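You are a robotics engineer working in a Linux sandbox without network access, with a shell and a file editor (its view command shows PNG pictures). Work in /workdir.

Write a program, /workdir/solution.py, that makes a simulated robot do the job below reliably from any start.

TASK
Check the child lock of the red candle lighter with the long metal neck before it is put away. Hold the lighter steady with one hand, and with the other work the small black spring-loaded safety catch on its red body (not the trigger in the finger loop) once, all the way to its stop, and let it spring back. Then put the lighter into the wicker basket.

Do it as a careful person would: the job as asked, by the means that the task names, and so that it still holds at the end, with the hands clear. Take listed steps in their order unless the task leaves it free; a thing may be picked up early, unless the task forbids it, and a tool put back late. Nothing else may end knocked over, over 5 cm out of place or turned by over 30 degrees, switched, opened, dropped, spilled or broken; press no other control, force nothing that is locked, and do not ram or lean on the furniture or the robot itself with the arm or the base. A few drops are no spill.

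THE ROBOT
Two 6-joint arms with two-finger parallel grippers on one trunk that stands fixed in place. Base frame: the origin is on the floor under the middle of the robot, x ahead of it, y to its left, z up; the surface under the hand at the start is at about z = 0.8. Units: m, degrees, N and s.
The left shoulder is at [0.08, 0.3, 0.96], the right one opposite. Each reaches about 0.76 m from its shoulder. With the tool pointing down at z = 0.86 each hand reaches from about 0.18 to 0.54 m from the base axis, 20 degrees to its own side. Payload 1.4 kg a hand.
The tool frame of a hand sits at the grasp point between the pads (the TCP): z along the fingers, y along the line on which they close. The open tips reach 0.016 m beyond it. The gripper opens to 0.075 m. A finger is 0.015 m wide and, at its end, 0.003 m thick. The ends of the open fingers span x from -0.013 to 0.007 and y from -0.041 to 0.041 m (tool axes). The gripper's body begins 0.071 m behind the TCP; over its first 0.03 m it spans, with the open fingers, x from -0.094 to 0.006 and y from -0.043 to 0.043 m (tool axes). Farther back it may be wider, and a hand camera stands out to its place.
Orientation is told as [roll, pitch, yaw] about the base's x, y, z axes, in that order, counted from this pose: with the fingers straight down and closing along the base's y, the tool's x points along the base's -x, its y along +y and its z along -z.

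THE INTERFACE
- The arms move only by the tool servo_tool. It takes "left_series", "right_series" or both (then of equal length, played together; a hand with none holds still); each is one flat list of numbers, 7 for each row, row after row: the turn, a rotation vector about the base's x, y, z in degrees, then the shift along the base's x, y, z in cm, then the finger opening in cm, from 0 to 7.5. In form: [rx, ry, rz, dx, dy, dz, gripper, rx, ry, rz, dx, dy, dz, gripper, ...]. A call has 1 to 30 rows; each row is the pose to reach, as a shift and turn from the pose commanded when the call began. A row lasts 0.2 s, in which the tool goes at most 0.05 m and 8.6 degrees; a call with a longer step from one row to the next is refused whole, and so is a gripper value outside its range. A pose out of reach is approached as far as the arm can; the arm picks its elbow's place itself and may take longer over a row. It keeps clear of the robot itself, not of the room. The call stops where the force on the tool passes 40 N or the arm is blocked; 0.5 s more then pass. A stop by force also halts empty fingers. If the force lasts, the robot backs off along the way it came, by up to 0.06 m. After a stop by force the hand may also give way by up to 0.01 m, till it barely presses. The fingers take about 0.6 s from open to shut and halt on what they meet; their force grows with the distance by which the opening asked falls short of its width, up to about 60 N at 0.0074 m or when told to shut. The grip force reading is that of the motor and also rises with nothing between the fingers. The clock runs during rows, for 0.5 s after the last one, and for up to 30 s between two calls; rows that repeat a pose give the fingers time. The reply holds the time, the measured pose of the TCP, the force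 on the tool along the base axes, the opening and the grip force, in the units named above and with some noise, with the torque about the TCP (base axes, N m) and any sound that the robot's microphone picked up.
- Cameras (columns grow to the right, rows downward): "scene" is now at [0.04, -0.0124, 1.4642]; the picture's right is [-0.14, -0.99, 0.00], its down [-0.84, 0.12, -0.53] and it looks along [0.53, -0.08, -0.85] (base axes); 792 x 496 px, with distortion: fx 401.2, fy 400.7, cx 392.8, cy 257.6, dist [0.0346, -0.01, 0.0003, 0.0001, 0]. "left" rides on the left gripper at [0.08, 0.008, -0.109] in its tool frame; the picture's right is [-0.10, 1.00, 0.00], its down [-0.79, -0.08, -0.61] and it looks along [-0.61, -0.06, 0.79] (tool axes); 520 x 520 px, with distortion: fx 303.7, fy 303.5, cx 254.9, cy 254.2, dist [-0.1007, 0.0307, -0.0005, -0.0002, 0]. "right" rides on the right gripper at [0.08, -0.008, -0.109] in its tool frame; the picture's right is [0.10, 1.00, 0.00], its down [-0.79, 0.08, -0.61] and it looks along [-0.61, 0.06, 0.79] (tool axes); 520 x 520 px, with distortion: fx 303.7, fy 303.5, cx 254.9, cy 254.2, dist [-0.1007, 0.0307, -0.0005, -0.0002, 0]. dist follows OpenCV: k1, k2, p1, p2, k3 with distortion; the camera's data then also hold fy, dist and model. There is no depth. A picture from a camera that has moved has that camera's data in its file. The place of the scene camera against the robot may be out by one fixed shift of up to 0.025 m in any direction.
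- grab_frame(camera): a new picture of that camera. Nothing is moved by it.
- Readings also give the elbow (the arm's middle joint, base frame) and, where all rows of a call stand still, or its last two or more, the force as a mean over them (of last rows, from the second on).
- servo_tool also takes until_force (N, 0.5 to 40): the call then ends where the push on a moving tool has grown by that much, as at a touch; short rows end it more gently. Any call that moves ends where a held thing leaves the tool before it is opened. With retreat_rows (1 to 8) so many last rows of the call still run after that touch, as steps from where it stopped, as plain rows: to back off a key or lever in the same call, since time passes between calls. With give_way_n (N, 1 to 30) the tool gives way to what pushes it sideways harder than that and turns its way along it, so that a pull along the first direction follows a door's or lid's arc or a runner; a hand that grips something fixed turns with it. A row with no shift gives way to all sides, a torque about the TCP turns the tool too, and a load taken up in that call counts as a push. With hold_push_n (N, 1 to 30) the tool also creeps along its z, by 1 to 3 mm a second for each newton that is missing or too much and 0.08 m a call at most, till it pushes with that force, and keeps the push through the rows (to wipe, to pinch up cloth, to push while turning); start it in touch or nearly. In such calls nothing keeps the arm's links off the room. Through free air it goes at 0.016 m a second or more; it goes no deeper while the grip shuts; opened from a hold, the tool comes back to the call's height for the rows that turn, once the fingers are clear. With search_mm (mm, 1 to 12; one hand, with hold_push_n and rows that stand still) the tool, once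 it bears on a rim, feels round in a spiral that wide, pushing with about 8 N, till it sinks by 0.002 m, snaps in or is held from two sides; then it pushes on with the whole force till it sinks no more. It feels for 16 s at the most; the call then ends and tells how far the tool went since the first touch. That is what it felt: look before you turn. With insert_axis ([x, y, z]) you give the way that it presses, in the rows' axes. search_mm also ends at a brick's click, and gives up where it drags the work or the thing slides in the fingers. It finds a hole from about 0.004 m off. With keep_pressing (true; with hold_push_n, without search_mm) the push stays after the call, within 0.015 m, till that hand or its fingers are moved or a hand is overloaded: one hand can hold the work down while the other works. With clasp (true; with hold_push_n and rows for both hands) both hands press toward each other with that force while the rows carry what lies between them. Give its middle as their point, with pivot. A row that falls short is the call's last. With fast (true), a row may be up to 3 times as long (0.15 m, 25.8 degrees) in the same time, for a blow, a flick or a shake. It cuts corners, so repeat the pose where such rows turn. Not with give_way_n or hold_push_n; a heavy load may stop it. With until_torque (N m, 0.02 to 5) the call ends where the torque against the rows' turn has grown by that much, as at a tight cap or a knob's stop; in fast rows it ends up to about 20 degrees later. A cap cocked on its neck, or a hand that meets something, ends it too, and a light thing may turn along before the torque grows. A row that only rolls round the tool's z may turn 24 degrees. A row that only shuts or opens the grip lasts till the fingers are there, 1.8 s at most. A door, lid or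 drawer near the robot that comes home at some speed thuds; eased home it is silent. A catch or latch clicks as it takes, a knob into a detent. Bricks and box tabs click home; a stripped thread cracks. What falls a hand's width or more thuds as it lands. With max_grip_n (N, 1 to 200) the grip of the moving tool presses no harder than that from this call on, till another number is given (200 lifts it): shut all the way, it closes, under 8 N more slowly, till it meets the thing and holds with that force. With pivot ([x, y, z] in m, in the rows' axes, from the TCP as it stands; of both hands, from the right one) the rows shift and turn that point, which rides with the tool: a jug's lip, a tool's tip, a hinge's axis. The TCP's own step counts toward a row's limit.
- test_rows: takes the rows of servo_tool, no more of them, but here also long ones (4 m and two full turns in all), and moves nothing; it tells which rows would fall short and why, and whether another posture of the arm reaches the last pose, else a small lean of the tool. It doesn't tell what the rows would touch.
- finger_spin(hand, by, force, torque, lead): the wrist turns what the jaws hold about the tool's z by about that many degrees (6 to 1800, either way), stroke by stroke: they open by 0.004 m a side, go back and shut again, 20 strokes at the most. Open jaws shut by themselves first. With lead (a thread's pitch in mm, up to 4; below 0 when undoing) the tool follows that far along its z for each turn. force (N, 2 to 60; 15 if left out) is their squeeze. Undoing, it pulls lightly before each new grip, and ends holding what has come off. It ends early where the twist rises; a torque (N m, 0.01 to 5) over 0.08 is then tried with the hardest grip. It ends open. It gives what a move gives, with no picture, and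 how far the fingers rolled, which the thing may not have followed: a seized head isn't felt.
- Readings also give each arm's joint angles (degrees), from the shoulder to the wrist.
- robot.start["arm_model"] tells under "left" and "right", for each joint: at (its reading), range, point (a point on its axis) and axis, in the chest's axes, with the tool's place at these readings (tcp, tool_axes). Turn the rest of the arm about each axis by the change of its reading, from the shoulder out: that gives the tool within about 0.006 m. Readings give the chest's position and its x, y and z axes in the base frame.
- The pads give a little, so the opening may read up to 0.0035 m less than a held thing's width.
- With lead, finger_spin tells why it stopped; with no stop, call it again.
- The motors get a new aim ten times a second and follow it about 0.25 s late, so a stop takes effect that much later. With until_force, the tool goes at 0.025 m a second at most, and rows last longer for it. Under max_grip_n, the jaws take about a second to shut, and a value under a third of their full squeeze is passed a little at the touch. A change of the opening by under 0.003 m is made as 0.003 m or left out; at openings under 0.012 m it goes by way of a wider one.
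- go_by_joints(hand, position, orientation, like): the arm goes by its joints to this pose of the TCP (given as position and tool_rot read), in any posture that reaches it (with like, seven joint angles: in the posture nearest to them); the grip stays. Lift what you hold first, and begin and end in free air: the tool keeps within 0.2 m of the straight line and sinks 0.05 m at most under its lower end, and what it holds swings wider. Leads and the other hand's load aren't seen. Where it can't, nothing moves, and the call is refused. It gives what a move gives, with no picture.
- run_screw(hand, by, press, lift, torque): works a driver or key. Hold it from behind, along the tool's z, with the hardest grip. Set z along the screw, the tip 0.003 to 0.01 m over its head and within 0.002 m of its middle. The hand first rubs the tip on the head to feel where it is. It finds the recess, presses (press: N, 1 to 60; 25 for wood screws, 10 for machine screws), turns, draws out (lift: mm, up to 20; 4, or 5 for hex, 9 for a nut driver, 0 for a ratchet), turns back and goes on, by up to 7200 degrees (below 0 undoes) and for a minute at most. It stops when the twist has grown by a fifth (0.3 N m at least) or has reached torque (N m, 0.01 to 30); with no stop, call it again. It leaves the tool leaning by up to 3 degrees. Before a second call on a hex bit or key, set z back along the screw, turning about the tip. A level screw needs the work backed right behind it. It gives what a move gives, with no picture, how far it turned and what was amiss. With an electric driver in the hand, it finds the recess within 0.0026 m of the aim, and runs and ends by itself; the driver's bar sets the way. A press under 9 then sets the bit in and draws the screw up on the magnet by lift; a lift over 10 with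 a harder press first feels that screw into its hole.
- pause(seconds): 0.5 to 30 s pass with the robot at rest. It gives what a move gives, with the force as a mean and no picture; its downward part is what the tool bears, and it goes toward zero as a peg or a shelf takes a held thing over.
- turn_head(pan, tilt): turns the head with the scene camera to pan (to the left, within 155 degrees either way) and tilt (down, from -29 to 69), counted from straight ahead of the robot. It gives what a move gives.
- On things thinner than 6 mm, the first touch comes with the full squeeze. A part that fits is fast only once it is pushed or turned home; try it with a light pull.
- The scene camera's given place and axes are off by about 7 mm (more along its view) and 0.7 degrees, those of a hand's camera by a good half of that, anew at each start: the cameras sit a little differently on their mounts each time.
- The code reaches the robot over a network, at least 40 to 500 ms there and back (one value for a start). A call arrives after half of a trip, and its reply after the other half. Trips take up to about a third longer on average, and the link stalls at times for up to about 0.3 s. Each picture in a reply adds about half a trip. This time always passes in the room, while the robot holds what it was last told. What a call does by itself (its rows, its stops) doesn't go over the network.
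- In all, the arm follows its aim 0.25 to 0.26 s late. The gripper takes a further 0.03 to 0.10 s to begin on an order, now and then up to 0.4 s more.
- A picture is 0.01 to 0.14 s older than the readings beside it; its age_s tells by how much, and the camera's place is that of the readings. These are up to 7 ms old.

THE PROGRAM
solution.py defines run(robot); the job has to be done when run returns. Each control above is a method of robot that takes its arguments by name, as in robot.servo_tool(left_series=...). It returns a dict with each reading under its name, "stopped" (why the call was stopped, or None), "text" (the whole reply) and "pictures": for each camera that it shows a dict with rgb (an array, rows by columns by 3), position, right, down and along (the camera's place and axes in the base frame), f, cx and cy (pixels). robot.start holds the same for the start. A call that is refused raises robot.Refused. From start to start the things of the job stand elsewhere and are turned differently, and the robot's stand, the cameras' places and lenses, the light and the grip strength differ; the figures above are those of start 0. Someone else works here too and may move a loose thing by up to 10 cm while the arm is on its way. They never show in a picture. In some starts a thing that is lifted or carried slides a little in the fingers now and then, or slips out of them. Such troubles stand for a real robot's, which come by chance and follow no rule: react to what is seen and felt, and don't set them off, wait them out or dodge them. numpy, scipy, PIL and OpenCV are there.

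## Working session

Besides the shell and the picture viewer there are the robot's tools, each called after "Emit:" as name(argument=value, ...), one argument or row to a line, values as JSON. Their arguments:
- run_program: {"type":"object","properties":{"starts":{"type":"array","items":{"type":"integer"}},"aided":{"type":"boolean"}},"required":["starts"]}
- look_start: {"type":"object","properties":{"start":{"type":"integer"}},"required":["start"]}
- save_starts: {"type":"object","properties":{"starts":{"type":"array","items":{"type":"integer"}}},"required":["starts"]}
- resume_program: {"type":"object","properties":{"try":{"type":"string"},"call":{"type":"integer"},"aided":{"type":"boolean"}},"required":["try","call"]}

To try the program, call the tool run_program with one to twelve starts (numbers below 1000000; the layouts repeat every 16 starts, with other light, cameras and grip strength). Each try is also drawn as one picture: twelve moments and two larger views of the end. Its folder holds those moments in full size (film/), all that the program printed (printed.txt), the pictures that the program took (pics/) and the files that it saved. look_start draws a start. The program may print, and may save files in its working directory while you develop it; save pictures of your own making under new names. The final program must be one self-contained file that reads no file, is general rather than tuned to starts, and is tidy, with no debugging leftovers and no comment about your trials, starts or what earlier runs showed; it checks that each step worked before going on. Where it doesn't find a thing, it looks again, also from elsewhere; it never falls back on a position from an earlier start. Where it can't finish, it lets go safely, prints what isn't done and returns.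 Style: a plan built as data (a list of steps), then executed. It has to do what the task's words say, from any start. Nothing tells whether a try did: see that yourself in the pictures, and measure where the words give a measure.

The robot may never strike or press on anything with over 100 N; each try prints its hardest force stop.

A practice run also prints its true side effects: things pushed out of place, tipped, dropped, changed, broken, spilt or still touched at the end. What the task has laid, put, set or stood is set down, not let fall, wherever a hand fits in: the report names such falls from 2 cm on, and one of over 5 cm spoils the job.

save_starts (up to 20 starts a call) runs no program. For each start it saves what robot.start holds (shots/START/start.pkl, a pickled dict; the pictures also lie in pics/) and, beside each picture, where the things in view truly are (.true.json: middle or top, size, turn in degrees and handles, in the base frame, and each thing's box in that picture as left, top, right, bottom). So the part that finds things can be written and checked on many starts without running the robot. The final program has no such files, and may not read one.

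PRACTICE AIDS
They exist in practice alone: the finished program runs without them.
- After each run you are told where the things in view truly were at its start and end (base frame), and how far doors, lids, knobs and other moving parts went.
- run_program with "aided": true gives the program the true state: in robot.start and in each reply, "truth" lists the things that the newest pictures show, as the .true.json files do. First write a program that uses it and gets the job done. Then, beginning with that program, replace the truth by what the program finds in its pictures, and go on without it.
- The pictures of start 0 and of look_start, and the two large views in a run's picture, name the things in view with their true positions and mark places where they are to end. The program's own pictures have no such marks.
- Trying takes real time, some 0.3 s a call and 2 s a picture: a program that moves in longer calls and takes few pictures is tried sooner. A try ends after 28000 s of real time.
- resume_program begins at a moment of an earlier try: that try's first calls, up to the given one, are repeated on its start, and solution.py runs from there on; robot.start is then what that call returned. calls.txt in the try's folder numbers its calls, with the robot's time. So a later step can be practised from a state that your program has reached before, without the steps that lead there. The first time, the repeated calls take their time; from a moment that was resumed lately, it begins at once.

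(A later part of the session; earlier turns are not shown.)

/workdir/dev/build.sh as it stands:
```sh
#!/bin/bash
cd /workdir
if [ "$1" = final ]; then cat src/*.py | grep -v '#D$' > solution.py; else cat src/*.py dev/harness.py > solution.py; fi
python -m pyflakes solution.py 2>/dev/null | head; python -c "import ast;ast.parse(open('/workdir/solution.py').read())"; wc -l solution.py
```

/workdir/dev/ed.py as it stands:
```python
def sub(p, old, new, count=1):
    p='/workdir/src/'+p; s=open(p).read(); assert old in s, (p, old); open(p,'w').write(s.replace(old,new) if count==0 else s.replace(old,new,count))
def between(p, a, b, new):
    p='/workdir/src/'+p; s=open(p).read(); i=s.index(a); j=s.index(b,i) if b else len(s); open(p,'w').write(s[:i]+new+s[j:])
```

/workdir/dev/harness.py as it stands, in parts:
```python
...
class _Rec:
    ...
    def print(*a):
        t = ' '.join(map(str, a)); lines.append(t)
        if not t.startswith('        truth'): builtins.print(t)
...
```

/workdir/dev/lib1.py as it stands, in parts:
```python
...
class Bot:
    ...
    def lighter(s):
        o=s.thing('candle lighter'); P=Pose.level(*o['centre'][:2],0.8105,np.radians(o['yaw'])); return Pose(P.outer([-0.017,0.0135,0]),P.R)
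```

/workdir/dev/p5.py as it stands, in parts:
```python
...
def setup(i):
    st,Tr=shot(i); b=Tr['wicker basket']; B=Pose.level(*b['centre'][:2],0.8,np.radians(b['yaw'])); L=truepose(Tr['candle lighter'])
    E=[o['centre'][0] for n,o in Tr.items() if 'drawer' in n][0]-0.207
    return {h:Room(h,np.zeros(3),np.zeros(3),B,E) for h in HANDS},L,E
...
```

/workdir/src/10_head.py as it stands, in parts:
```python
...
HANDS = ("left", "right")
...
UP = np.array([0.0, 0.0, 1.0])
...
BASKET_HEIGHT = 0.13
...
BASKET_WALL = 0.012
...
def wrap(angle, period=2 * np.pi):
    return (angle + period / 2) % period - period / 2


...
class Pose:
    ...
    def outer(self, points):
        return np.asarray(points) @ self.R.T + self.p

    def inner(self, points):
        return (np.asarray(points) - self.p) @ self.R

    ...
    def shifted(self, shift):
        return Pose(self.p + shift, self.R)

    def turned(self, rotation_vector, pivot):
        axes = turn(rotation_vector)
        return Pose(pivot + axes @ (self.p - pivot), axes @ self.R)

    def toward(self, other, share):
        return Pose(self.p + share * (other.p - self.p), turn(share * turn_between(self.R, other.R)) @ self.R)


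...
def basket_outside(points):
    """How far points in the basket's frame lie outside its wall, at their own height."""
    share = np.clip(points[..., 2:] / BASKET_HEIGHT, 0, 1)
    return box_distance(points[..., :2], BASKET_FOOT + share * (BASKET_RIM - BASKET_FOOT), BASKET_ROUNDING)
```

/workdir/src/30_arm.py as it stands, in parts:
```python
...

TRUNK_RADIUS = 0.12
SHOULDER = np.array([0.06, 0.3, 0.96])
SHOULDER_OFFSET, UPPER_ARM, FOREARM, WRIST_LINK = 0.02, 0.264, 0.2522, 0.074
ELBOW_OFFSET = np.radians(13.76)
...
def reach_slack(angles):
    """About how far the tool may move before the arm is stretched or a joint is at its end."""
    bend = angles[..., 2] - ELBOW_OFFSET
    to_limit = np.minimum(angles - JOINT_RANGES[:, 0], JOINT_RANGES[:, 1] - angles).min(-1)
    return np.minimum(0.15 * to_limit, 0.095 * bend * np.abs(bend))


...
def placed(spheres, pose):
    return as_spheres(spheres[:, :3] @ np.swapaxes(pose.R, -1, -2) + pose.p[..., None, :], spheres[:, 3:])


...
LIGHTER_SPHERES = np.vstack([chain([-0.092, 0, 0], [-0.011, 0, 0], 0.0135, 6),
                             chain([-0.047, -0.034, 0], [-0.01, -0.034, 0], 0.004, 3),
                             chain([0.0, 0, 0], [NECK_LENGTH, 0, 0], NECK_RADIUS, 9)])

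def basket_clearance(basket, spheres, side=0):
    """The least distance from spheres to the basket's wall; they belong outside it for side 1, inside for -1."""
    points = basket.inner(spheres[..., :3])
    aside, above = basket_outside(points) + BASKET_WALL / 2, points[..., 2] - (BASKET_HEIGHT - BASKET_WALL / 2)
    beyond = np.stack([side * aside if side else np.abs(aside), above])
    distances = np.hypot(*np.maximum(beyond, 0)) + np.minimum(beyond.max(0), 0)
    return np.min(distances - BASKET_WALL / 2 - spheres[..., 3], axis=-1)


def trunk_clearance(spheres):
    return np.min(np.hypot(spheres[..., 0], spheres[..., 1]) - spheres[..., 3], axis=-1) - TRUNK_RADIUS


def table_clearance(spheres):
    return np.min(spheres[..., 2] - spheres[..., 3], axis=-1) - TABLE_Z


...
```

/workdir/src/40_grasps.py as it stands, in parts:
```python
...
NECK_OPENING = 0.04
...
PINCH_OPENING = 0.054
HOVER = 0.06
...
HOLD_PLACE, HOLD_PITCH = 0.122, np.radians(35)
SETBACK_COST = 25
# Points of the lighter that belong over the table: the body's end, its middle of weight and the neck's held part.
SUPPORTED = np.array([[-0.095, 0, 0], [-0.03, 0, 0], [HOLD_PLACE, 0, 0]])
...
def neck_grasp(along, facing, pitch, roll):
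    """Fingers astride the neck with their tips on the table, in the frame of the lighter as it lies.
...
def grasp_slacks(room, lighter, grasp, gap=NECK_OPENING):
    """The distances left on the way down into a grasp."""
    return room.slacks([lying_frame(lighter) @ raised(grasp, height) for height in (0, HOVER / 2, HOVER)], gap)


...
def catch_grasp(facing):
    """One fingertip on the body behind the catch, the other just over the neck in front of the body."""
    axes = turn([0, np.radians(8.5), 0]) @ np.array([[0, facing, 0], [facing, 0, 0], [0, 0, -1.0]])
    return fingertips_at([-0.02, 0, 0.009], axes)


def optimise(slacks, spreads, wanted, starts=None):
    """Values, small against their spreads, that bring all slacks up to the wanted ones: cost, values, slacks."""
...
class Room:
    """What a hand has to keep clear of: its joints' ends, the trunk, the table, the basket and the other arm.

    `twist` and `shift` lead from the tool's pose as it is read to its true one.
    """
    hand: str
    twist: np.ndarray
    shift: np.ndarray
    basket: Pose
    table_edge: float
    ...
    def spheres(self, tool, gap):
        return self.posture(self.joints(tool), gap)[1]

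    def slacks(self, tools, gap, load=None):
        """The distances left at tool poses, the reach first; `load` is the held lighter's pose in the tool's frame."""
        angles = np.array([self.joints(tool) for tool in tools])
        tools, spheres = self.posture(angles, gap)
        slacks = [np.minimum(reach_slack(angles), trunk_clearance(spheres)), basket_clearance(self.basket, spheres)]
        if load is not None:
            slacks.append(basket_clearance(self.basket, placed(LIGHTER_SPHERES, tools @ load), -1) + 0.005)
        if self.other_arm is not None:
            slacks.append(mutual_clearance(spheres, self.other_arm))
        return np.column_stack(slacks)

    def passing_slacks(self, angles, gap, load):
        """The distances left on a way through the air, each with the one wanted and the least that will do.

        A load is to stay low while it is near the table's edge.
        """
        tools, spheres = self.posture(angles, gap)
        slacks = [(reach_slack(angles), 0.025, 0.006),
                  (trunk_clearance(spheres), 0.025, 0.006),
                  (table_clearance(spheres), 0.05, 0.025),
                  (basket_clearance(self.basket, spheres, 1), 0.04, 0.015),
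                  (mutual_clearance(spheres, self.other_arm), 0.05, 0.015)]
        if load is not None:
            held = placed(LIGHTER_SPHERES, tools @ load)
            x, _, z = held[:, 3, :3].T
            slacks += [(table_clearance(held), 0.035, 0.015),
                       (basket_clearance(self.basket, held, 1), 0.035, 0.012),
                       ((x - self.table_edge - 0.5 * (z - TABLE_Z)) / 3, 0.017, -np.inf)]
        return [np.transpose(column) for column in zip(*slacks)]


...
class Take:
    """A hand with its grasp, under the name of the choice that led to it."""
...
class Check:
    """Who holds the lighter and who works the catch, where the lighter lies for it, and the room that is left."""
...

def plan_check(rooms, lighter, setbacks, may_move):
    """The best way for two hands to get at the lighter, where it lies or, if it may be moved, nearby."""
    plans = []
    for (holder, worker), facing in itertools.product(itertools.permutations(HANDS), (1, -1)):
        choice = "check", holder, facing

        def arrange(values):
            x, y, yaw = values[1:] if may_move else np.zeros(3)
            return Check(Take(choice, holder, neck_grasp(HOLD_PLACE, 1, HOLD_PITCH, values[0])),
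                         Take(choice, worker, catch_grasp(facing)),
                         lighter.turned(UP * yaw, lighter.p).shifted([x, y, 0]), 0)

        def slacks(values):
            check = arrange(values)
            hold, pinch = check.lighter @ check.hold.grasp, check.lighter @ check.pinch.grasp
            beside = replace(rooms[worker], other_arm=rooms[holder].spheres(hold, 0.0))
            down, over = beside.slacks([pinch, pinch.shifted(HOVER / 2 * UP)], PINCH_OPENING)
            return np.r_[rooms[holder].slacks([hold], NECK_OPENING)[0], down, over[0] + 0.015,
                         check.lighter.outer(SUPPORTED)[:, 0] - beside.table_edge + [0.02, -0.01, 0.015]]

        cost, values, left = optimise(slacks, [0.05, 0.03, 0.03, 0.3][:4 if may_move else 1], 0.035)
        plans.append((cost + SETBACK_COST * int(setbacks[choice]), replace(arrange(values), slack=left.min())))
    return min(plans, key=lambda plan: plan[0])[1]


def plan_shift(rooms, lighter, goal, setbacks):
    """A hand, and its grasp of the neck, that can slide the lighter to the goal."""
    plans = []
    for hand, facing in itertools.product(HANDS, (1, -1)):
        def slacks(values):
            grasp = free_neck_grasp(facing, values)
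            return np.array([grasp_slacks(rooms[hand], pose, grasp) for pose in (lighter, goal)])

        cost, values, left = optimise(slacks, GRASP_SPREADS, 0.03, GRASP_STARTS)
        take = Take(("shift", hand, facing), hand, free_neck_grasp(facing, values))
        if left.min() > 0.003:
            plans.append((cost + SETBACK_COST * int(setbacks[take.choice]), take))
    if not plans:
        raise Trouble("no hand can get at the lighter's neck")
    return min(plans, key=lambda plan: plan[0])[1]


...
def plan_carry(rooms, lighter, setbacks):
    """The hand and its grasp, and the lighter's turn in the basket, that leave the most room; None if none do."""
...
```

```bash
cd /workdir && python - <<'E'
exec(open('dev/ed.py').read())
sub('30_arm.py','TRUNK_RADIUS = 0.12\n','TRUNK_RADIUS = 0.12\nBASE_FRONT, BASE_TOP = 0.16, 0.865\n')
between('30_arm.py','def basket_clearance','def table_clearance','''def corner_distance(*beyond):
    """Signed distance to a square corner from points that lie this far beyond its two faces."""
    return np.hypot(*np.maximum(beyond, 0)) + np.minimum(np.maximum(*beyond), 0)


def basket_clearance(basket, spheres, side=0):
    """The least distance from spheres to the basket's wall; they belong outside it for side 1, inside for -1."""
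    points = basket.inner(spheres[..., :3])
    aside, above = basket_outside(points) + BASKET_WALL / 2, points[..., 2] - (BASKET_HEIGHT - BASKET_WALL / 2)
    distances = corner_distance(side * aside if side else np.abs(aside), above)
    return np.min(distances - BASKET_WALL / 2 - spheres[..., 3], axis=-1)


def body_clearance(spheres, shift):
    """The least distance from spheres to the robot's trunk and base, which stand off their place by `shift`."""
    x, y, z = np.moveaxis(spheres[..., :3] - shift, -1, 0)
    distances = np.minimum(np.hypot(x, y) - TRUNK_RADIUS, corner_distance(x - BASE_FRONT, z - BASE_TOP))
    return np.min(distances - spheres[..., 3], axis=-1)


''')
sub('40_grasps.py','''        slacks = [np.minimum(reach_slack(angles), trunk_clearance(spheres)), basket_clearance(self.basket, spheres)]
''','''        slacks = [np.minimum(reach_slack(angles), body_clearance(spheres, self.shift)),
                  basket_clearance(self.basket, spheres)]
''')
sub('40_grasps.py','(trunk_clearance(spheres), 0.025, 0.006)','(body_clearance(spheres, self.shift), 0.025, 0.006)')
sub('40_grasps.py',"its joints' ends, the trunk, the table, the basket and the other arm.","its joints' ends, the robot, the table, the basket and the other arm.")
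between('40_grasps.py','def plan_check','def plan_shift','''def plan_check(rooms, lighter, setbacks, may_move):
    """The best way for two hands to get at the lighter, where it lies or, if it may be moved, nearby."""
    def off_basket(pose):
        return basket_clearance(rooms["left"].basket, placed(LIGHTER_SPHERES, pose), 1)

    plans, kept_off = [], min(off_basket(lighter), 0.025)
    spreads = [0.05, 0.03, 0.03, 0.3] if may_move else [0.05]
    starts = [np.array([0, 0, 0, yaw]) for yaw in (0, -0.5, 0.5, -1.0, 1.0)] if may_move else None
    for (holder, worker), facing in itertools.product(itertools.permutations(HANDS), (1, -1)):
        choice = "check", holder, facing

        def arrange(values):
            x, y, yaw = values[1:] if may_move else np.zeros(3)
            return Check(Take(choice, holder, neck_grasp(HOLD_PLACE, 1, HOLD_PITCH, values[0])),
                         Take(choice, worker, catch_grasp(facing)),
                         lighter.turned(UP * yaw, lighter.p).shifted([x, y, 0]), 0)

        def slacks(values):
            check = arrange(values)
            hold, pinch = check.lighter @ check.hold.grasp, check.lighter @ check.pinch.grasp
            beside = replace(rooms[worker], other_arm=rooms[holder].spheres(hold, 0.0))
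            down, over = beside.slacks([pinch, pinch.shifted(HOVER / 2 * UP)], PINCH_OPENING)
            passing = np.array([off_basket(lighter.toward(check.lighter, share)) for share in (0.5, 1.0)])
            return np.r_[rooms[holder].slacks([hold], NECK_OPENING)[0], down, over[0] + 0.015,
                         check.lighter.outer(SUPPORTED)[:, 0] - beside.table_edge + [0.02, -0.01, 0.015],
                         CHECK_SLACK + 4 * (passing - kept_off)]

        cost, values, left = optimise(slacks, spreads, CHECK_SLACK, starts)
        plans.append((cost + SETBACK_COST * int(setbacks[choice]), replace(arrange(values), slack=left.min())))
    return min(plans, key=lambda plan: plan[0])[1]


''')
sub('40_grasps.py','SETBACK_COST = 25\n','CHECK_SLACK = 0.035\nSETBACK_COST = 25\n')
E
cat > dev/p9.py <<'E'
exec(open('/workdir/dev/p5.py').read().split("if __name__")[0])
from multiprocessing import Pool
def job(a):
    i,k=a
    rooms,L,E=setup(i); B=rooms['left'].basket; rng=np.random.default_rng(100*i+k)
    off=lambda P: basket_clearance(B,placed(LIGHTER_SPHERES,P),1)
    while k:
        an=rng.uniform(0,2*np.pi); P=L.shifted(rng.uniform(0.03,0.1)*np.array([np.cos(an),np.sin(an),0]))
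        if off(P)>0.005 and P.outer([[-0.1,0,0],[0.137,0,0]])[:,0].min()>E-0.0: L=P; break
    s=f'{i:2d}.{k} [{L.p[0]-E:.3f} {L.p[1]:+.2f} {np.degrees(L.yaw):4.0f}]'; t=time.time(); worst=1; ok=False
    for n in range(4):
        c=plan_check(rooms,L,SB,False); s+=f' {c.hold.hand[0]}{c.slack*1000:.0f}'
        if c.slack>(0.018 if n==0 else 0.008): ok=True; break
        c=plan_check(rooms,L,SB,True)
        try: tk=plan_shift(rooms,L,c.lighter,SB)
        except Trouble: s+=' NOSHIFT'; break
        gs=min(grasp_slacks(rooms[tk.hand],P,tk.grasp).min() for P in (L,c.lighter))
        worst=min(worst,*[off(L.toward(c.lighter,u)) for u in np.linspace(0.2,1,5)])
        s+=f' ->({(c.lighter.p-L.p)[0]*1000:.0f},{(c.lighter.p-L.p)[1]*1000:.0f},{np.degrees(wrap(c.lighter.yaw-L.yaw)):.0f}°; g{gs*1000:.0f} b{worst*1000:.0f})'; L=c.lighter
    p=plan_carry(rooms,L,SB)
    return s+('' if ok else ' FAIL')+(' NOCARRY' if p is None else '')+' %.0fs'%(time.time()-t)
if __name__=='__main__':
  with Pool(2) as p:
    for r in p.imap(job,[(i,k) for i in (map(int,sys.argv[4:]) if len(sys.argv)>4 else range(16)) for k in range(int(sys.argv[2]),int(sys.argv[3]))]): print(r,flush=True)
E
export OMP_NUM_THREADS=1 OPENBLAS_NUM_THREADS=1; time python dev/p9.py 0 0 5
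```

```text
 0.0 [0.034 +0.04  101] l26 1s
 0.1 [0.093 +0.11  101] l-45 ->(-37,-32,-28°; g45 b139) l29 3s
 0.2 [0.030 +0.09  101] l-18 ->(9,-38,-2°; g45 b183) l34 2s
 0.3 [0.074 +0.06  101] l-35 ->(-20,-24,1°; g45 b151) l34 2s
 0.4 [0.096 +0.01  101] l21 1s
 1.0 [0.104 -0.08 -115] l-75 ->(-34,51,0°; g45 b118) r33 3s
 1.1 [0.156 -0.10 -115] l-68 ->(-73,79,-6°; g32 b72) r34 3s
 1.2 [0.142 -0.02 -115] l-48 ->(-33,29,-3°; g35 b79) r34 3s
 1.3 [0.087 -0.04 -115] r-9 ->(-12,14,-2°; g45 b130) r35 2s
 1.4 [0.146 -0.14 -115] l-88 ->(-76,115,1°; g40 b85) r32 2s
 2.0 [0.157 -0.04  104] l-10 ->(-42,0,-5°; g38 b71) l34 2s
 2.1 [0.086 -0.03  104] l39 1s
 2.2 [0.122 +0.01  104] l25 1s
 2.3 [0.167 -0.09  104] l-18 ->(-51,0,-7°; g44 b63) l34 2s
 2.4 [0.072 -0.06  104] l28 2s
 3.0 [0.104 -0.07   94] l40 1s
 3.1 [0.068 -0.05   94] l40 1s
 3.2 [0.109 -0.15   94] l40 2s
 3.3 [0.117 -0.02   94] l34 1s
 3.4 [0.018 -0.11   94] l6 ->(27,-0,-4°; g20 b185) l34 2s
 4.0 [0.103 -0.06 -153] r-23 ->(-19,2,35°; g33 b49) r34 2s
 4.1 [0.135 +0.03 -153] r-23 ->(-52,-3,36°; g29 b32) r33 3s
 4.2 [0.125 -0.08 -153] l-23 ->(-4,11,-7°; g30 b19) l-23 ->(0,-0,-1°; g31 b18) l-23 ->(-35,-3,-81°; g31 b18) l32 4s
 4.3 [0.139 -0.11 -153] l-23 ->(-8,2,-18°; g29 b5) l-23 ->(-44,-3,-71°; g31 b5) l32 3s
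 4.4 [0.134 -0.03 -153] r-23 ->(-50,-3,35°; g29 b24) r33 3s
 5.0 [0.149 -0.03   91] l-20 ->(-57,-2,0°; g30 b63) l33 2s
 5.1 [0.088 -0.00   91] l35 1s
 5.2 [0.185 +0.01   91] l-49 ->(-94,-3,-0°; g19 b33) l32 2s
 5.3 [0.109 -0.01   91] l15 ->(-19,-1,0°; g45 b95) l34 1s
 5.4 [0.180 -0.03   91] l-21 ->(-88,-3,-0°; g21 b38) l32 2s
 6.0 [0.044 -0.09   76] l27 1s
 6.1 [0.058 -0.11   76] l40 1s
 6.2 [0.031 +0.00   76] l14 ->(19,0,3°; g45 b127) l34 2s
 6.3 [0.062 -0.03   76] l32 2s
 6.4 [0.047 -0.06   76] l30 2s
 7.0 [0.070 +0.13  -68] r40 1s
 7.1 [0.156 +0.08  -68] r-10 ->(-41,1,-7°; g29 b68) r34 2s
 7.2 [0.101 +0.16  -68] r33 2s
 7.3 [0.052 +0.09  -68] r30 1s
 7.4 [0.091 +0.16  -68] r40 2s
 8.0 [0.084 +0.12   49] l-20 ->(-20,-40,21°; g45 b113) l34 2s
 8.1 [0.128 +0.14   49] l-78 ->(-33,-49,26°; g39 b95) l29 2s
 8.2 [0.142 +0.12   49] l-70 ->(-40,-33,25°; g27 b70) l29 2s
 8.3 [0.105 +0.08   49] l-18 ->(-18,-23,18°; g35 b77) l34 2s
 8.4 [0.127 +0.05   49] l-20 ->(-31,-2,21°; g27 b52) l34 2s
 9.0 [0.098 +0.10  -98] r4 ->(-25,6,5°; g45 b111) r34 2s
 9.1 [0.082 +0.01  -98] r20 1s
 9.2 [0.126 +0.19  -98] r6 ->(-5,18,8°; g33 b92) r35 2s
 9.3 [0.152 +0.16  -98] r-19 ->(-59,18,-19°; g27 b85) r33 2s
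 9.4 [0.080 +0.17  -98] r33 1s
10.0 [0.120 -0.06  104] l27 1s
10.1 [0.096 -0.08  104] l40 2s
10.2 [0.080 -0.02  104] l40 2s
10.3 [0.138 -0.01  104] l9 ->(-24,-0,-3°; g45 b86) l34 2s
10.4 [0.159 -0.06  104] l-11 ->(-44,0,-5°; g45 b70) l34 2s
11.0 [0.046 +0.02  -90] r36 1s
11.1 [0.072 -0.00  -90] r40 2s
11.2 [0.013 +0.01  -90] r3 ->(29,0,-5°; g33 b197) r34 2s
11.3 [0.057 +0.10  -90] r40 2s
11.4 [0.073 +0.03  -90] r40 1s
12.0 [0.146 +0.05  -77] r31 1s
12.1 [0.105 +0.06  -77] r40 1s
12.2 [0.198 +0.06  -77] r7 ->(-28,26,-5°; g29 b69) r34 2s
12.3 [0.213 +0.07  -77] r2 ->(-25,28,-8°; g27 b54) r34 2s
12.4 [0.130 +0.01  -77] r40 1s
13.0 [0.098 -0.02 -109] r40 1s
13.1 [0.186 +0.00 -109] r-35 ->(-71,0,9°; g29 b55) r33 1s
13.2 [0.105 +0.05 -109] r40 1s
13.3 [0.077 -0.05 -109] r40 1s
13.4 [0.113 +0.08 -109] r32 1s
14.0 [0.087 -0.06  101] l-5 ->(-35,-1,-8°; g39 b77) l34 1s
14.1 [0.088 -0.11  101] l7 ->(-31,-0,-6°; g41 b87) l34 2s
14.2 [0.029 -0.04  101] l0 ->(21,-3,-8°; g23 b109) l35 1s
14.3 [0.056 -0.03  101] l22 1s
14.4 [0.103 +0.01  101] l-18 ->(-46,-4,-12°; g30 b60) l31 1s
15.0 [0.029 -0.06   69] l9 ->(24,0,4°; g32 b142) l34 2s
15.1 [0.082 +0.02   69] l33 1s
15.2 [0.052 -0.09   69] l32 1s
15.3 [0.096 -0.10   69] l23 1s
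15.4 [0.068 -0.13   69] l37 1s
real	1m11.340s
user	2m15.098s
sys	0m0.235s
```

```bash
cd /workdir && python - <<'E'
exec(open('dev/ed.py').read())
sub('40_grasps.py','''    spreads = [0.05, 0.03, 0.03, 0.3] if may_move else [0.05]
    starts = [np.array([0, 0, 0, yaw]) for yaw in (0, -0.5, 0.5, -1.0, 1.0)] if may_move else None
''','''    spreads, starts = (CHECK_SPREADS, CHECK_STARTS) if may_move else (CHECK_SPREADS[:1], None)
''')
sub('40_grasps.py','CHECK_SLACK = 0.035\n','')
sub('40_grasps.py','''def plan_check(''','''CHECK_SLACK = 0.035
CHECK_SPREADS = [0.05, 0.03, 0.03, 0.3]
CHECK_STARTS = [np.array([0, x, y, yaw]) for x in (0, -0.05) for y in (0, -0.06, 0.06)
                for yaw in (0, -0.55, 0.55, -1.1, 1.1)]


def plan_check(''')
E
export OMP_NUM_THREADS=1 OPENBLAS_NUM_THREADS=1; time python dev/p9.py 0 0 24 4 8
```

```text
 4.0 [0.103 -0.06 -153] r-23 ->(-19,2,35°; g33 b49) r34 2s
 4.1 [0.135 +0.03 -153] r-23 ->(-52,-1,36°; g29 b32) r33 2s
 4.2 [0.125 -0.08 -153] l-23 ->(-40,25,35°; g30 b33) r34 2s
 4.3 [0.139 -0.11 -153] l-23 ->(-54,55,35°; g29 b22) r33 2s
 4.4 [0.134 -0.03 -153] r-23 ->(-50,-3,35°; g29 b24) r33 2s
 4.5 [0.137 -0.09 -153] l-22 ->(-52,30,35°; g29 b23) r33 2s
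 4.6 [0.135 -0.04 -153] l-24 ->(-50,-3,35°; g29 b23) r33 2s
 4.7 [0.129 -0.02 -153] r-23 ->(-45,-3,35°; g29 b27) r33 2s
 4.8 [0.132 -0.11 -153] l-27 ->(-48,57,35°; g29 b28) r33 2s
 4.9 [0.123 -0.12 -153] l-32 ->(-39,67,35°; g33 b35) r33 2s
 4.10 [0.129 -0.11 -153] l-26 ->(-45,54,35°; g29 b30) r33 2s
 4.11 [0.134 -0.05 -153] l-24 ->(-49,-3,35°; g29 b25) r33 2s
 4.12 [0.123 -0.03 -153] r-23 ->(-39,-2,35°; g30 b33) r33 2s
 4.13 [0.138 -0.05 -153] l-25 ->(-53,-3,35°; g29 b21) r33 2s
 4.14 [0.128 -0.04 -153] r-23 ->(-43,-2,35°; g29 b29) r33 2s
 4.15 [0.139 -0.12 -153] l-23 ->(-55,59,35°; g29 b22) r33 2s
 4.16 [0.136 -0.01 -153] r-20 ->(-53,-3,35°; g29 b21) r33 2s
 4.17 [0.124 -0.11 -153] l-29 ->(-41,54,35°; g31 b34) r33 2s
 4.18 [0.140 -0.13 -153] l-25 ->(-56,74,35°; g29 b22) r33 2s
 4.19 [0.129 -0.13 -153] l-30 ->(-52,66,37°; g30 b32) r33 2s
 4.20 [0.123 +0.00 -153] r-23 ->(-40,-2,35°; g30 b33) r33 2s
 4.21 [0.135 -0.04 -153] l-24 ->(-51,-3,35°; g29 b23) r33 2s
 4.22 [0.134 -0.15 -153] l-32 ->(-50,92,35°; g29 b28) r32 2s
 4.23 [0.137 -0.06 -153] l-24 ->(-52,7,35°; g29 b22) r33 2s
 8.0 [0.084 +0.12   49] l-20 ->(-20,-40,21°; g45 b113) l34 2s
 8.1 [0.128 +0.14   49] l-78 ->(-35,-49,27°; g39 b95) l30 2s
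 8.2 [0.142 +0.12   49] l-70 ->(-53,-57,18°; g27 b67) l33 2s
 8.3 [0.105 +0.08   49] l-18 ->(-18,-23,18°; g35 b77) l34 2s
 8.4 [0.127 +0.05   49] l-20 ->(-31,-2,21°; g27 b52) l34 2s
 8.5 [0.121 +0.12   49] l-60 ->(-20,-37,25°; g35 b87) l29 2s
 8.6 [0.175 +0.12   49] l-87 ->(-65,-42,23°; g24 b48) l29 2s
 8.7 [0.085 +0.05   49] l-10 ->(-4,4,17°; g45 b87) l34 2s
 8.8 [0.083 +0.17   49] l-70 ->(-29,-81,22°; g39 b139) l33 2s
 8.9 [0.106 +0.16   49] l-77 ->(-17,-62,29°; g37 b120) l29 2s
 8.10 [0.094 +0.15   49] l-65 ->(-36,-68,21°; g43 b124) l33 2s
 8.11 [0.101 +0.05   49] l-11 ->(-12,10,18°; g37 b73) l34 2s
 8.12 [0.109 +0.08   49] l-18 ->(-21,-24,18°; g31 b75) l34 2s
 8.13 [0.073 +0.18   49] l-77 ->(-19,-96,22°; g34 b153) l33 2s
 8.14 [0.139 +0.19   49] l-116 ->(-49,-98,28°; g40 b102) l30 2s
 8.15 [0.092 +0.03   49] l-1 ->(-14,7,20°; g44 b81) l34 2s
 8.16 [0.068 +0.05   49] l-11 ->(2,-2,16°; g45 b102) l33 2s
 8.17 [0.163 +0.14   49] l-93 ->(-58,-57,26°; g28 b71) l30 2s
 8.18 [0.124 +0.12   49] l-64 ->(-25,-40,25°; g35 b87) l29 2s
 8.19 [0.072 +0.19   49] l-82 ->(-19,-105,22°; g44 b158) l33 2s
 8.20 [0.111 +0.05   49] l-12 ->(-19,7,19°; g30 b65) l34 2s
 8.21 [0.133 +0.08   49] l-29 ->(-24,-9,21°; g27 b57) l29 2s
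 8.22 [0.120 +0.06   49] l-17 ->(-28,-1,19°; g28 b59) l34 2s
 8.23 [0.103 +0.03   49] l-9 ->(-14,11,21°; g33 b71) l34 2s
real	0m46.722s
user	1m31.330s
sys	0m0.106s
```

```bash
cd /workdir && dev/build.sh
```

```text
1568 solution.py
```

Emit:
run_program(
  starts=[228,244,260,232,230,239],
)

```text
start 228: the program ran to its end; ended at 123 s after 75 calls; force stops 0; side effects: none; picture: runs/026_start228/film.png
truly, at the start (base frame, m): candle lighter middle [0.329, -0.053, 0.81], turned -153.0 degrees; lighter safety button middle [0.379, -0.042, 0.823], slid to -0.0 (shut 0.0, open 0.012); wicker basket middle [0.594, -0.089, 0.865], turned -88.0 degrees; first table drawer middle [0.454, 0.317, 0.682], slid to 0.0 (shut 0.0, open 0.34); stylus middle [0.593, 0.32, 0.805], turned 8.0 degrees; candle snuffer middle [0.402, -0.5, 0.824], turned 0.0 degrees; lid middle [0.58, 0.5, 0.848], turned -80.0 degrees; clay mask jar middle [0.58, 0.5, 0.825], turned -80.0 degrees; second table drawer middle [0.454, -0.155, 0.682], slid to 0.0 (shut 0.0, open 0.34); lighter trigger middle [0.37, -0.021, 0.81], slid to -0.0 (shut 0.0, open 0.008); sponge middle [0.57, -0.42, 0.816]; makeup brush middle [0.64, 0.415, 0.816], turned 4.0 degrees; drinking glass middle [0.55, -0.6, 0.855], turned 0.0 degrees; third table drawer middle [0.454, -0.627, 0.682], slid to 0.0 (shut 0.0, open 0.34); screw-top bubble bath bottle middle [0.74, -0.37, 0.891], turned -90.0 degrees; candle lid middle [0.8, 0.13, 0.806], turned 0.0 degrees
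truly, at the end (base frame, m): candle lighter middle [0.585, -0.087, 0.818], turned -88.0 degrees; lighter safety button middle [0.597, -0.038, 0.831], slid to -0.0 (shut 0.0, open 0.012); wicker basket middle [0.594, -0.089, 0.865], turned -88.0 degrees; candle snuffer middle [0.402, -0.5, 0.824], turned 0.0 degrees; first table drawer middle [0.454, 0.317, 0.682], slid to 0.0 (shut 0.0, open 0.34); sponge middle [0.57, -0.42, 0.816]; stylus middle [0.593, 0.32, 0.805], turned 8.0 degrees; lid middle [0.58, 0.5, 0.848], turned -80.0 degrees; second table drawer middle [0.454, -0.155, 0.682], slid to 0.0 (shut 0.0, open 0.34); drinking glass middle [0.55, -0.6, 0.855], turned 0.0 degrees; makeup brush middle [0.64, 0.415, 0.816], turned 4.0 degrees; lighter trigger middle [0.574, -0.037, 0.818], slid to -0.0 (shut 0.0, open 0.008); third table drawer middle [0.454, -0.627, 0.682], slid to 0.0 (shut 0.0, open 0.34); lid middle [0.74, -0.37, 0.978], turned -90.0 degrees; screw-top bubble bath bottle middle [0.74, -0.37, 0.891], turned -90.0 degrees
truly, parts that move: lighter safety button slides from 0 (shut) to 12 (open) mm: -0 at the start, -0 to 12 on the way, -0 at the end; first table drawer slides from 0 (shut) to 340 (open) mm: 0 at the start, 0 to 0 on the way, 0 at the end; second table drawer slides from 0 (shut) to 340 (open) mm: 0 at the start, 0 to 0 on the way, 0 at the end; lighter trigger slides from 0 (shut) to 8 (open) mm: -0 at the start, -0 to -0 on the way, -0 at the end; third table drawer slides from 0 (shut) to 340 (open) mm: 0 at the start, 0 to 0 on the way, 0 at the end
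Trouble in 'make room for both hands': the lighter isn't where it was last seen
Done.

start 244: the program ran to its end; ended at 123 s after 74 calls; force stops 0; side effects: none; picture: runs/026_start244/film.png
truly, at the start (base frame, m): candle lighter middle [0.329, -0.053, 0.81], turned -153.0 degrees; lighter safety button middle [0.379, -0.042, 0.823], slid to -0.0 (shut 0.0, open 0.012); wicker basket middle [0.594, -0.089, 0.865], turned -88.0 degrees; stylus middle [0.593, 0.32, 0.805], turned 8.0 degrees; first table drawer middle [0.454, 0.317, 0.682], slid to 0.0 (shut 0.0, open 0.34); candle snuffer middle [0.402, -0.5, 0.824], turned 0.0 degrees; lid middle [0.58, 0.5, 0.848], turned -80.0 degrees; clay mask jar middle [0.58, 0.5, 0.825], turned -80.0 degrees; second table drawer middle [0.454, -0.155, 0.682], slid to 0.0 (shut 0.0, open 0.34); lighter trigger middle [0.37, -0.021, 0.81], slid to -0.0 (shut 0.0, open 0.008); sponge middle [0.57, -0.42, 0.816]; makeup brush middle [0.64, 0.415, 0.816], turned 4.0 degrees; drinking glass middle [0.55, -0.6, 0.855], turned 0.0 degrees; third table drawer middle [0.454, -0.627, 0.682], slid to 0.0 (shut 0.0, open 0.34); screw-top bubble bath bottle middle [0.74, -0.37, 0.891], turned -90.0 degrees; candle lid middle [0.8, 0.13, 0.806], turned 0.0 degrees
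truly, at the end (base frame, m): candle lighter middle [0.586, -0.089, 0.818], turned -88.0 degrees; lighter safety button middle [0.598, -0.04, 0.831], slid to -0.0 (shut 0.0, open 0.012); wicker basket middle [0.594, -0.089, 0.865], turned -88.0 degrees; candle snuffer middle [0.402, -0.5, 0.824], turned 0.0 degrees; first table drawer middle [0.454, 0.317, 0.682], slid to 0.0 (shut 0.0, open 0.34); sponge middle [0.57, -0.42, 0.816]; stylus middle [0.593, 0.32, 0.805], turned 8.0 degrees; lid middle [0.58, 0.5, 0.848], turned -80.0 degrees; second table drawer middle [0.454, -0.155, 0.682], slid to 0.0 (shut 0.0, open 0.34); drinking glass middle [0.55, -0.6, 0.855], turned 0.0 degrees; makeup brush middle [0.64, 0.415, 0.816], turned 4.0 degrees; lighter trigger middle [0.575, -0.039, 0.818], slid to -0.0 (shut 0.0, open 0.008); third table drawer middle [0.454, -0.627, 0.682], slid to 0.0 (shut 0.0, open 0.34); lid middle [0.74, -0.37, 0.978], turned -90.0 degrees; screw-top bubble bath bottle middle [0.74, -0.37, 0.891], turned -90.0 degrees
truly, parts that move: lighter safety button slides from 0 (shut) to 12 (open) mm: -0 at the start, -0 to 12 on the way, -0 at the end; first table drawer slides from 0 (shut) to 340 (open) mm: 0 at the start, 0 to 0 on the way, 0 at the end; second table drawer slides from 0 (shut) to 340 (open) mm: 0 at the start, 0 to 0 on the way, 0 at the end; lighter trigger slides from 0 (shut) to 8 (open) mm: -0 at the start, -0 to -0 on the way, -0 at the end; third table drawer slides from 0 (shut) to 340 (open) mm: 0 at the start, 0 to 0 on the way, 0 at the end
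Done.

start 260: the program ran to its end; ended at 130 s after 80 calls; force stops 0; side effects: none; picture: runs/026_start260/film.png
truly, at the start (base frame, m): candle lighter middle [0.329, -0.053, 0.81], turned -153.0 degrees; lighter safety button middle [0.379, -0.042, 0.823], slid to -0.0 (shut 0.0, open 0.012); wicker basket middle [0.594, -0.089, 0.865], turned -88.0 degrees; first table drawer middle [0.454, 0.317, 0.682], slid to 0.0 (shut 0.0, open 0.34); stylus middle [0.593, 0.32, 0.805], turned 8.0 degrees; candle snuffer middle [0.402, -0.5, 0.824], turned 0.0 degrees; lid middle [0.58, 0.5, 0.848], turned -80.0 degrees; clay mask jar middle [0.58, 0.5, 0.825], turned -80.0 degrees; second table drawer middle [0.454, -0.155, 0.682], slid to 0.0 (shut 0.0, open 0.34); lighter trigger middle [0.37, -0.021, 0.81], slid to -0.0 (shut 0.0, open 0.008); sponge middle [0.57, -0.42, 0.816]; makeup brush middle [0.64, 0.415, 0.816], turned 4.0 degrees; drinking glass middle [0.55, -0.6, 0.855], turned 0.0 degrees; third table drawer middle [0.454, -0.627, 0.682], slid to 0.0 (shut 0.0, open 0.34); screw-top bubble bath bottle middle [0.74, -0.37, 0.891], turned -90.0 degrees; candle lid middle [0.8, 0.13, 0.806], turned 0.0 degrees
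truly, at the end (base frame, m): candle lighter middle [0.59, -0.087, 0.818], turned -87.0 degrees; lighter safety button middle [0.6, -0.038, 0.831], slid to -0.0 (shut 0.0, open 0.012); wicker basket middle [0.594, -0.089, 0.865], turned -88.0 degrees; candle snuffer middle [0.402, -0.5, 0.824], turned 0.0 degrees; first table drawer middle [0.454, 0.317, 0.682], slid to 0.0 (shut 0.0, open 0.34); sponge middle [0.57, -0.42, 0.816]; stylus middle [0.593, 0.32, 0.805], turned 8.0 degrees; lid middle [0.58, 0.5, 0.848], turned -80.0 degrees; second table drawer middle [0.454, -0.155, 0.682], slid to 0.0 (shut 0.0, open 0.34); drinking glass middle [0.55, -0.6, 0.855], turned 0.0 degrees; makeup brush middle [0.64, 0.415, 0.816], turned 4.0 degrees; lighter trigger middle [0.578, -0.037, 0.818], slid to -0.0 (shut 0.0, open 0.008); third table drawer middle [0.454, -0.627, 0.682], slid to 0.0 (shut 0.0, open 0.34); screw-top bubble bath bottle middle [0.74, -0.37, 0.891], turned -90.0 degrees; lid middle [0.74, -0.37, 0.978], turned -90.0 degrees
truly, parts that move: lighter safety button slides from 0 (shut) to 12 (open) mm: -0 at the start, -0 to 12 on the way, -0 at the end; first table drawer slides from 0 (shut) to 340 (open) mm: 0 at the start, 0 to 0 on the way, 0 at the end; second table drawer slides from 0 (shut) to 340 (open) mm: 0 at the start, 0 to 0 on the way, 0 at the end; lighter trigger slides from 0 (shut) to 8 (open) mm: -0 at the start, -0 to -0 on the way, -0 at the end; third table drawer slides from 0 (shut) to 340 (open) mm: 0 at the start, 0 to 0 on the way, 0 at the end
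Done.

start 232: the program ran to its end; ended at 136 s after 73 calls; force stops 0; side effects: none; picture: runs/026_start232/film.png
truly, at the start (base frame, m): candle lighter middle [0.352, 0.121, 0.81], turned 49.0 degrees; lighter safety button middle [0.31, 0.093, 0.823], slid to -0.0 (shut 0.0, open 0.012); wicker basket middle [0.6, 0.001, 0.865], turned 86.0 degrees; candle snuffer middle [0.402, -0.45, 0.824], turned 0.0 degrees; sponge middle [0.57, -0.37, 0.816]; first table drawer middle [0.454, 0.367, 0.682], slid to 0.0 (shut 0.0, open 0.34); lighter trigger middle [0.326, 0.077, 0.81], slid to -0.0 (shut 0.0, open 0.008); second table drawer middle [0.454, -0.105, 0.682], slid to 0.0 (shut 0.0, open 0.34); drinking glass middle [0.55, -0.55, 0.855], turned 0.0 degrees; lid middle [0.58, 0.55, 0.848], turned -80.0 degrees; clay mask jar middle [0.58, 0.55, 0.825], turned -80.0 degrees; makeup brush middle [0.64, 0.465, 0.816], turned 4.0 degrees; screw-top bubble bath bottle middle [0.74, -0.32, 0.891], turned -90.0 degrees; third table drawer middle [0.454, -0.577, 0.682], slid to 0.0 (shut 0.0, open 0.34); lid middle [0.74, -0.32, 0.978], turned -90.0 degrees; candle lid middle [0.8, 0.18, 0.806], turned 0.0 degrees
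truly, at the end (base frame, m): candle lighter middle [0.633, -0.005, 0.818], turned 84.0 degrees; lighter safety button middle [0.615, -0.053, 0.831], slid to -0.0 (shut 0.0, open 0.012); wicker basket middle [0.6, 0.001, 0.865], turned 86.0 degrees; candle snuffer middle [0.402, -0.45, 0.824], turned 0.0 degrees; sponge middle [0.57, -0.37, 0.816]; first table drawer middle [0.454, 0.367, 0.682], slid to 0.0 (shut 0.0, open 0.34); stylus middle [0.593, 0.37, 0.805], turned 8.0 degrees; drinking glass middle [0.55, -0.55, 0.855], turned 0.0 degrees; lid middle [0.58, 0.55, 0.848], turned -80.0 degrees; clay mask jar middle [0.58, 0.55, 0.825], turned -80.0 degrees; second table drawer middle [0.454, -0.105, 0.682], slid to 0.0 (shut 0.0, open 0.34); third table drawer middle [0.454, -0.577, 0.682], slid to 0.0 (shut 0.0, open 0.34); makeup brush middle [0.64, 0.465, 0.816], turned 4.0 degrees; lid middle [0.74, -0.32, 0.978], turned -90.0 degrees; screw-top bubble bath bottle middle [0.74, -0.32, 0.891], turned -90.0 degrees; lighter trigger middle [0.637, -0.057, 0.818], slid to -0.0 (shut 0.0, open 0.008)
truly, parts that move: lighter safety button slides from 0 (shut) to 12 (open) mm: -0 at the start, -0 to 12 on the way, -0 at the end; first table drawer slides from 0 (shut) to 340 (open) mm: 0 at the start, 0 to 0 on the way, 0 at the end; lighter trigger slides from 0 (shut) to 8 (open) mm: -0 at the start, -0 to -0 on the way, -0 at the end; second table drawer slides from 0 (shut) to 340 (open) mm: 0 at the start, 0 to 0 on the way, 0 at the end; third table drawer slides from 0 (shut) to 340 (open) mm: 0 at the start, 0 to 0 on the way, 0 at the end
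Trouble in 'make room for both hands': the lighter isn't where it was last seen
Done.

start 230: the program ran to its end; ended at 91 s after 69 calls; force stops 0; side effects: none; picture: runs/026_start230/film.png
truly, at the start (base frame, m): candle lighter middle [0.358, -0.074, 0.81], turned 76.0 degrees; lighter safety button middle [0.334, -0.119, 0.823], slid to -0.0 (shut 0.0, open 0.012); wicker basket middle [0.617, -0.044, 0.865], turned 93.0 degrees; candle snuffer middle [0.452, -0.45, 0.824], turned 0.0 degrees; lighter trigger middle [0.355, -0.125, 0.81], slid to -0.0 (shut 0.0, open 0.008); sponge middle [0.62, -0.37, 0.816]; first table drawer middle [0.504, 0.367, 0.682], slid to 0.0 (shut 0.0, open 0.34); stylus middle [0.643, 0.37, 0.805], turned 8.0 degrees; second table drawer middle [0.504, -0.105, 0.682], slid to 0.0 (shut 0.0, open 0.34); drinking glass middle [0.6, -0.55, 0.855], turned 0.0 degrees; lid middle [0.63, 0.55, 0.848], turned -80.0 degrees; clay mask jar middle [0.63, 0.55, 0.825], turned -80.0 degrees; third table drawer middle [0.504, -0.577, 0.682], slid to 0.0 (shut 0.0, open 0.34); screw-top bubble bath bottle middle [0.79, -0.32, 0.891], turned -90.0 degrees; lid middle [0.79, -0.32, 0.978], turned -90.0 degrees
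truly, at the end (base frame, m): candle lighter middle [0.667, -0.051, 0.818], turned 98.0 degrees; lighter safety button middle [0.66, -0.101, 0.831], slid to -0.0 (shut 0.0, open 0.012); wicker basket middle [0.617, -0.044, 0.865], turned 93.0 degrees; candle snuffer middle [0.452, -0.45, 0.824], turned 0.0 degrees; first table drawer middle [0.504, 0.367, 0.682], slid to 0.0 (shut 0.0, open 0.34); sponge middle [0.62, -0.37, 0.816]; stylus middle [0.643, 0.37, 0.805], turned 8.0 degrees; drinking glass middle [0.6, -0.55, 0.855], turned 0.0 degrees; second table drawer middle [0.504, -0.105, 0.682], slid to 0.0 (shut 0.0, open 0.34); third table drawer middle [0.504, -0.577, 0.682], slid to 0.0 (shut 0.0, open 0.34); makeup brush middle [0.69, 0.465, 0.816], turned 4.0 degrees; lighter trigger middle [0.683, -0.1, 0.818], slid to -0.0 (shut 0.0, open 0.008)
truly, parts that move: lighter safety button slides from 0 (shut) to 12 (open) mm: -0 at the start, -0 to 12 on the way, -0 at the end; lighter trigger slides from 0 (shut) to 8 (open) mm: -0 at the start, -0 to -0 on the way, -0 at the end; first table drawer slides from 0 (shut) to 340 (open) mm: 0 at the start, 0 to 0 on the way, 0 at the end; second table drawer slides from 0 (shut) to 340 (open) mm: 0 at the start, 0 to 0 on the way, 0 at the end; third table drawer slides from 0 (shut) to 340 (open) mm: 0 at the start, 0 to 0 on the way, 0 at the end
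Done.

start 239: the program ran to its end; ended at 234 s after 119 calls; force stops 0; side effects: none; picture: runs/026_start239/film.png
truly, at the start (base frame, m): candle lighter middle [0.245, -0.051, 0.81], turned 69.0 degrees; lighter safety button middle [0.216, -0.092, 0.823], slid to -0.0 (shut 0.0, open 0.012); wicker basket middle [0.54, -0.014, 0.865], turned -96.0 degrees; sponge middle [0.52, -0.37, 0.816]; candle snuffer middle [0.352, -0.45, 0.824], turned 0.0 degrees; stylus middle [0.543, 0.37, 0.805], turned 8.0 degrees; first table drawer middle [0.404, 0.367, 0.682], slid to 0.0 (shut 0.0, open 0.34); lighter trigger middle [0.236, -0.101, 0.81], slid to -0.0 (shut 0.0, open 0.008); drinking glass middle [0.5, -0.55, 0.855], turned 0.0 degrees; second table drawer middle [0.404, -0.105, 0.682], slid to 0.0 (shut 0.0, open 0.34); lid middle [0.53, 0.55, 0.848], turned -80.0 degrees; makeup brush middle [0.59, 0.465, 0.816], turned 4.0 degrees; clay mask jar middle [0.53, 0.55, 0.825], turned -80.0 degrees; screw-top bubble bath bottle middle [0.69, -0.32, 0.891], turned -90.0 degrees; lid middle [0.69, -0.32, 0.978], turned -90.0 degrees; third table drawer middle [0.404, -0.577, 0.682], slid to 0.0 (shut 0.0, open 0.34)
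truly, at the end (base frame, m): candle lighter middle [0.563, -0.022, 0.818], turned 88.0 degrees; lighter safety button middle [0.548, -0.07, 0.831], slid to -0.0 (shut 0.0, open 0.012); wicker basket middle [0.54, -0.014, 0.865], turned -96.0 degrees; candle snuffer middle [0.352, -0.45, 0.824], turned 0.0 degrees; sponge middle [0.52, -0.37, 0.816]; stylus middle [0.543, 0.37, 0.805], turned 8.0 degrees; first table drawer middle [0.404, 0.367, 0.682], slid to 0.0 (shut 0.0, open 0.34); drinking glass middle [0.5, -0.55, 0.855], turned 0.0 degrees; lid middle [0.53, 0.55, 0.848], turned -80.0 degrees; clay mask jar middle [0.53, 0.55, 0.825], turned -80.0 degrees; makeup brush middle [0.59, 0.465, 0.816], turned 4.0 degrees; second table drawer middle [0.404, -0.105, 0.682], slid to 0.0 (shut 0.0, open 0.34); lid middle [0.69, -0.32, 0.978], turned -90.0 degrees; third table drawer middle [0.404, -0.577, 0.682], slid to 0.0 (shut 0.0, open 0.34); screw-top bubble bath bottle middle [0.69, -0.32, 0.891], turned -90.0 degrees; lighter trigger middle [0.57, -0.072, 0.818], slid to -0.0 (shut 0.0, open 0.008)
truly, parts that move: lighter safety button slides from 0 (shut) to 12 (open) mm: -0 at the start, -0 to 12 on the way, -0 at the end; first table drawer slides from 0 (shut) to 340 (open) mm: 0 at the start, 0 to 0 on the way, 0 at the end; lighter trigger slides from 0 (shut) to 8 (open) mm: -0 at the start, -0 to -0 on the way, -0 at the end; second table drawer slides from 0 (shut) to 340 (open) mm: 0 at the start, 0 to 0 on the way, 0 at the end; third table drawer slides from 0 (shut) to 340 (open) mm: 0 at the start, 0 to 0 on the way, 0 at the end; towel warmer door turns from 0 (shut) to 110 (open) degrees: 0 at the start, 0 to 0 on the way, 0 at the end
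Trouble in 'make room for both hands': the lighter isn't where it was last seen
Trouble in 'slide the catch to its stop': the catch didn't get to its stop
Trouble in 'slide the catch to its stop': the catch didn't get to its stop
Done.
```

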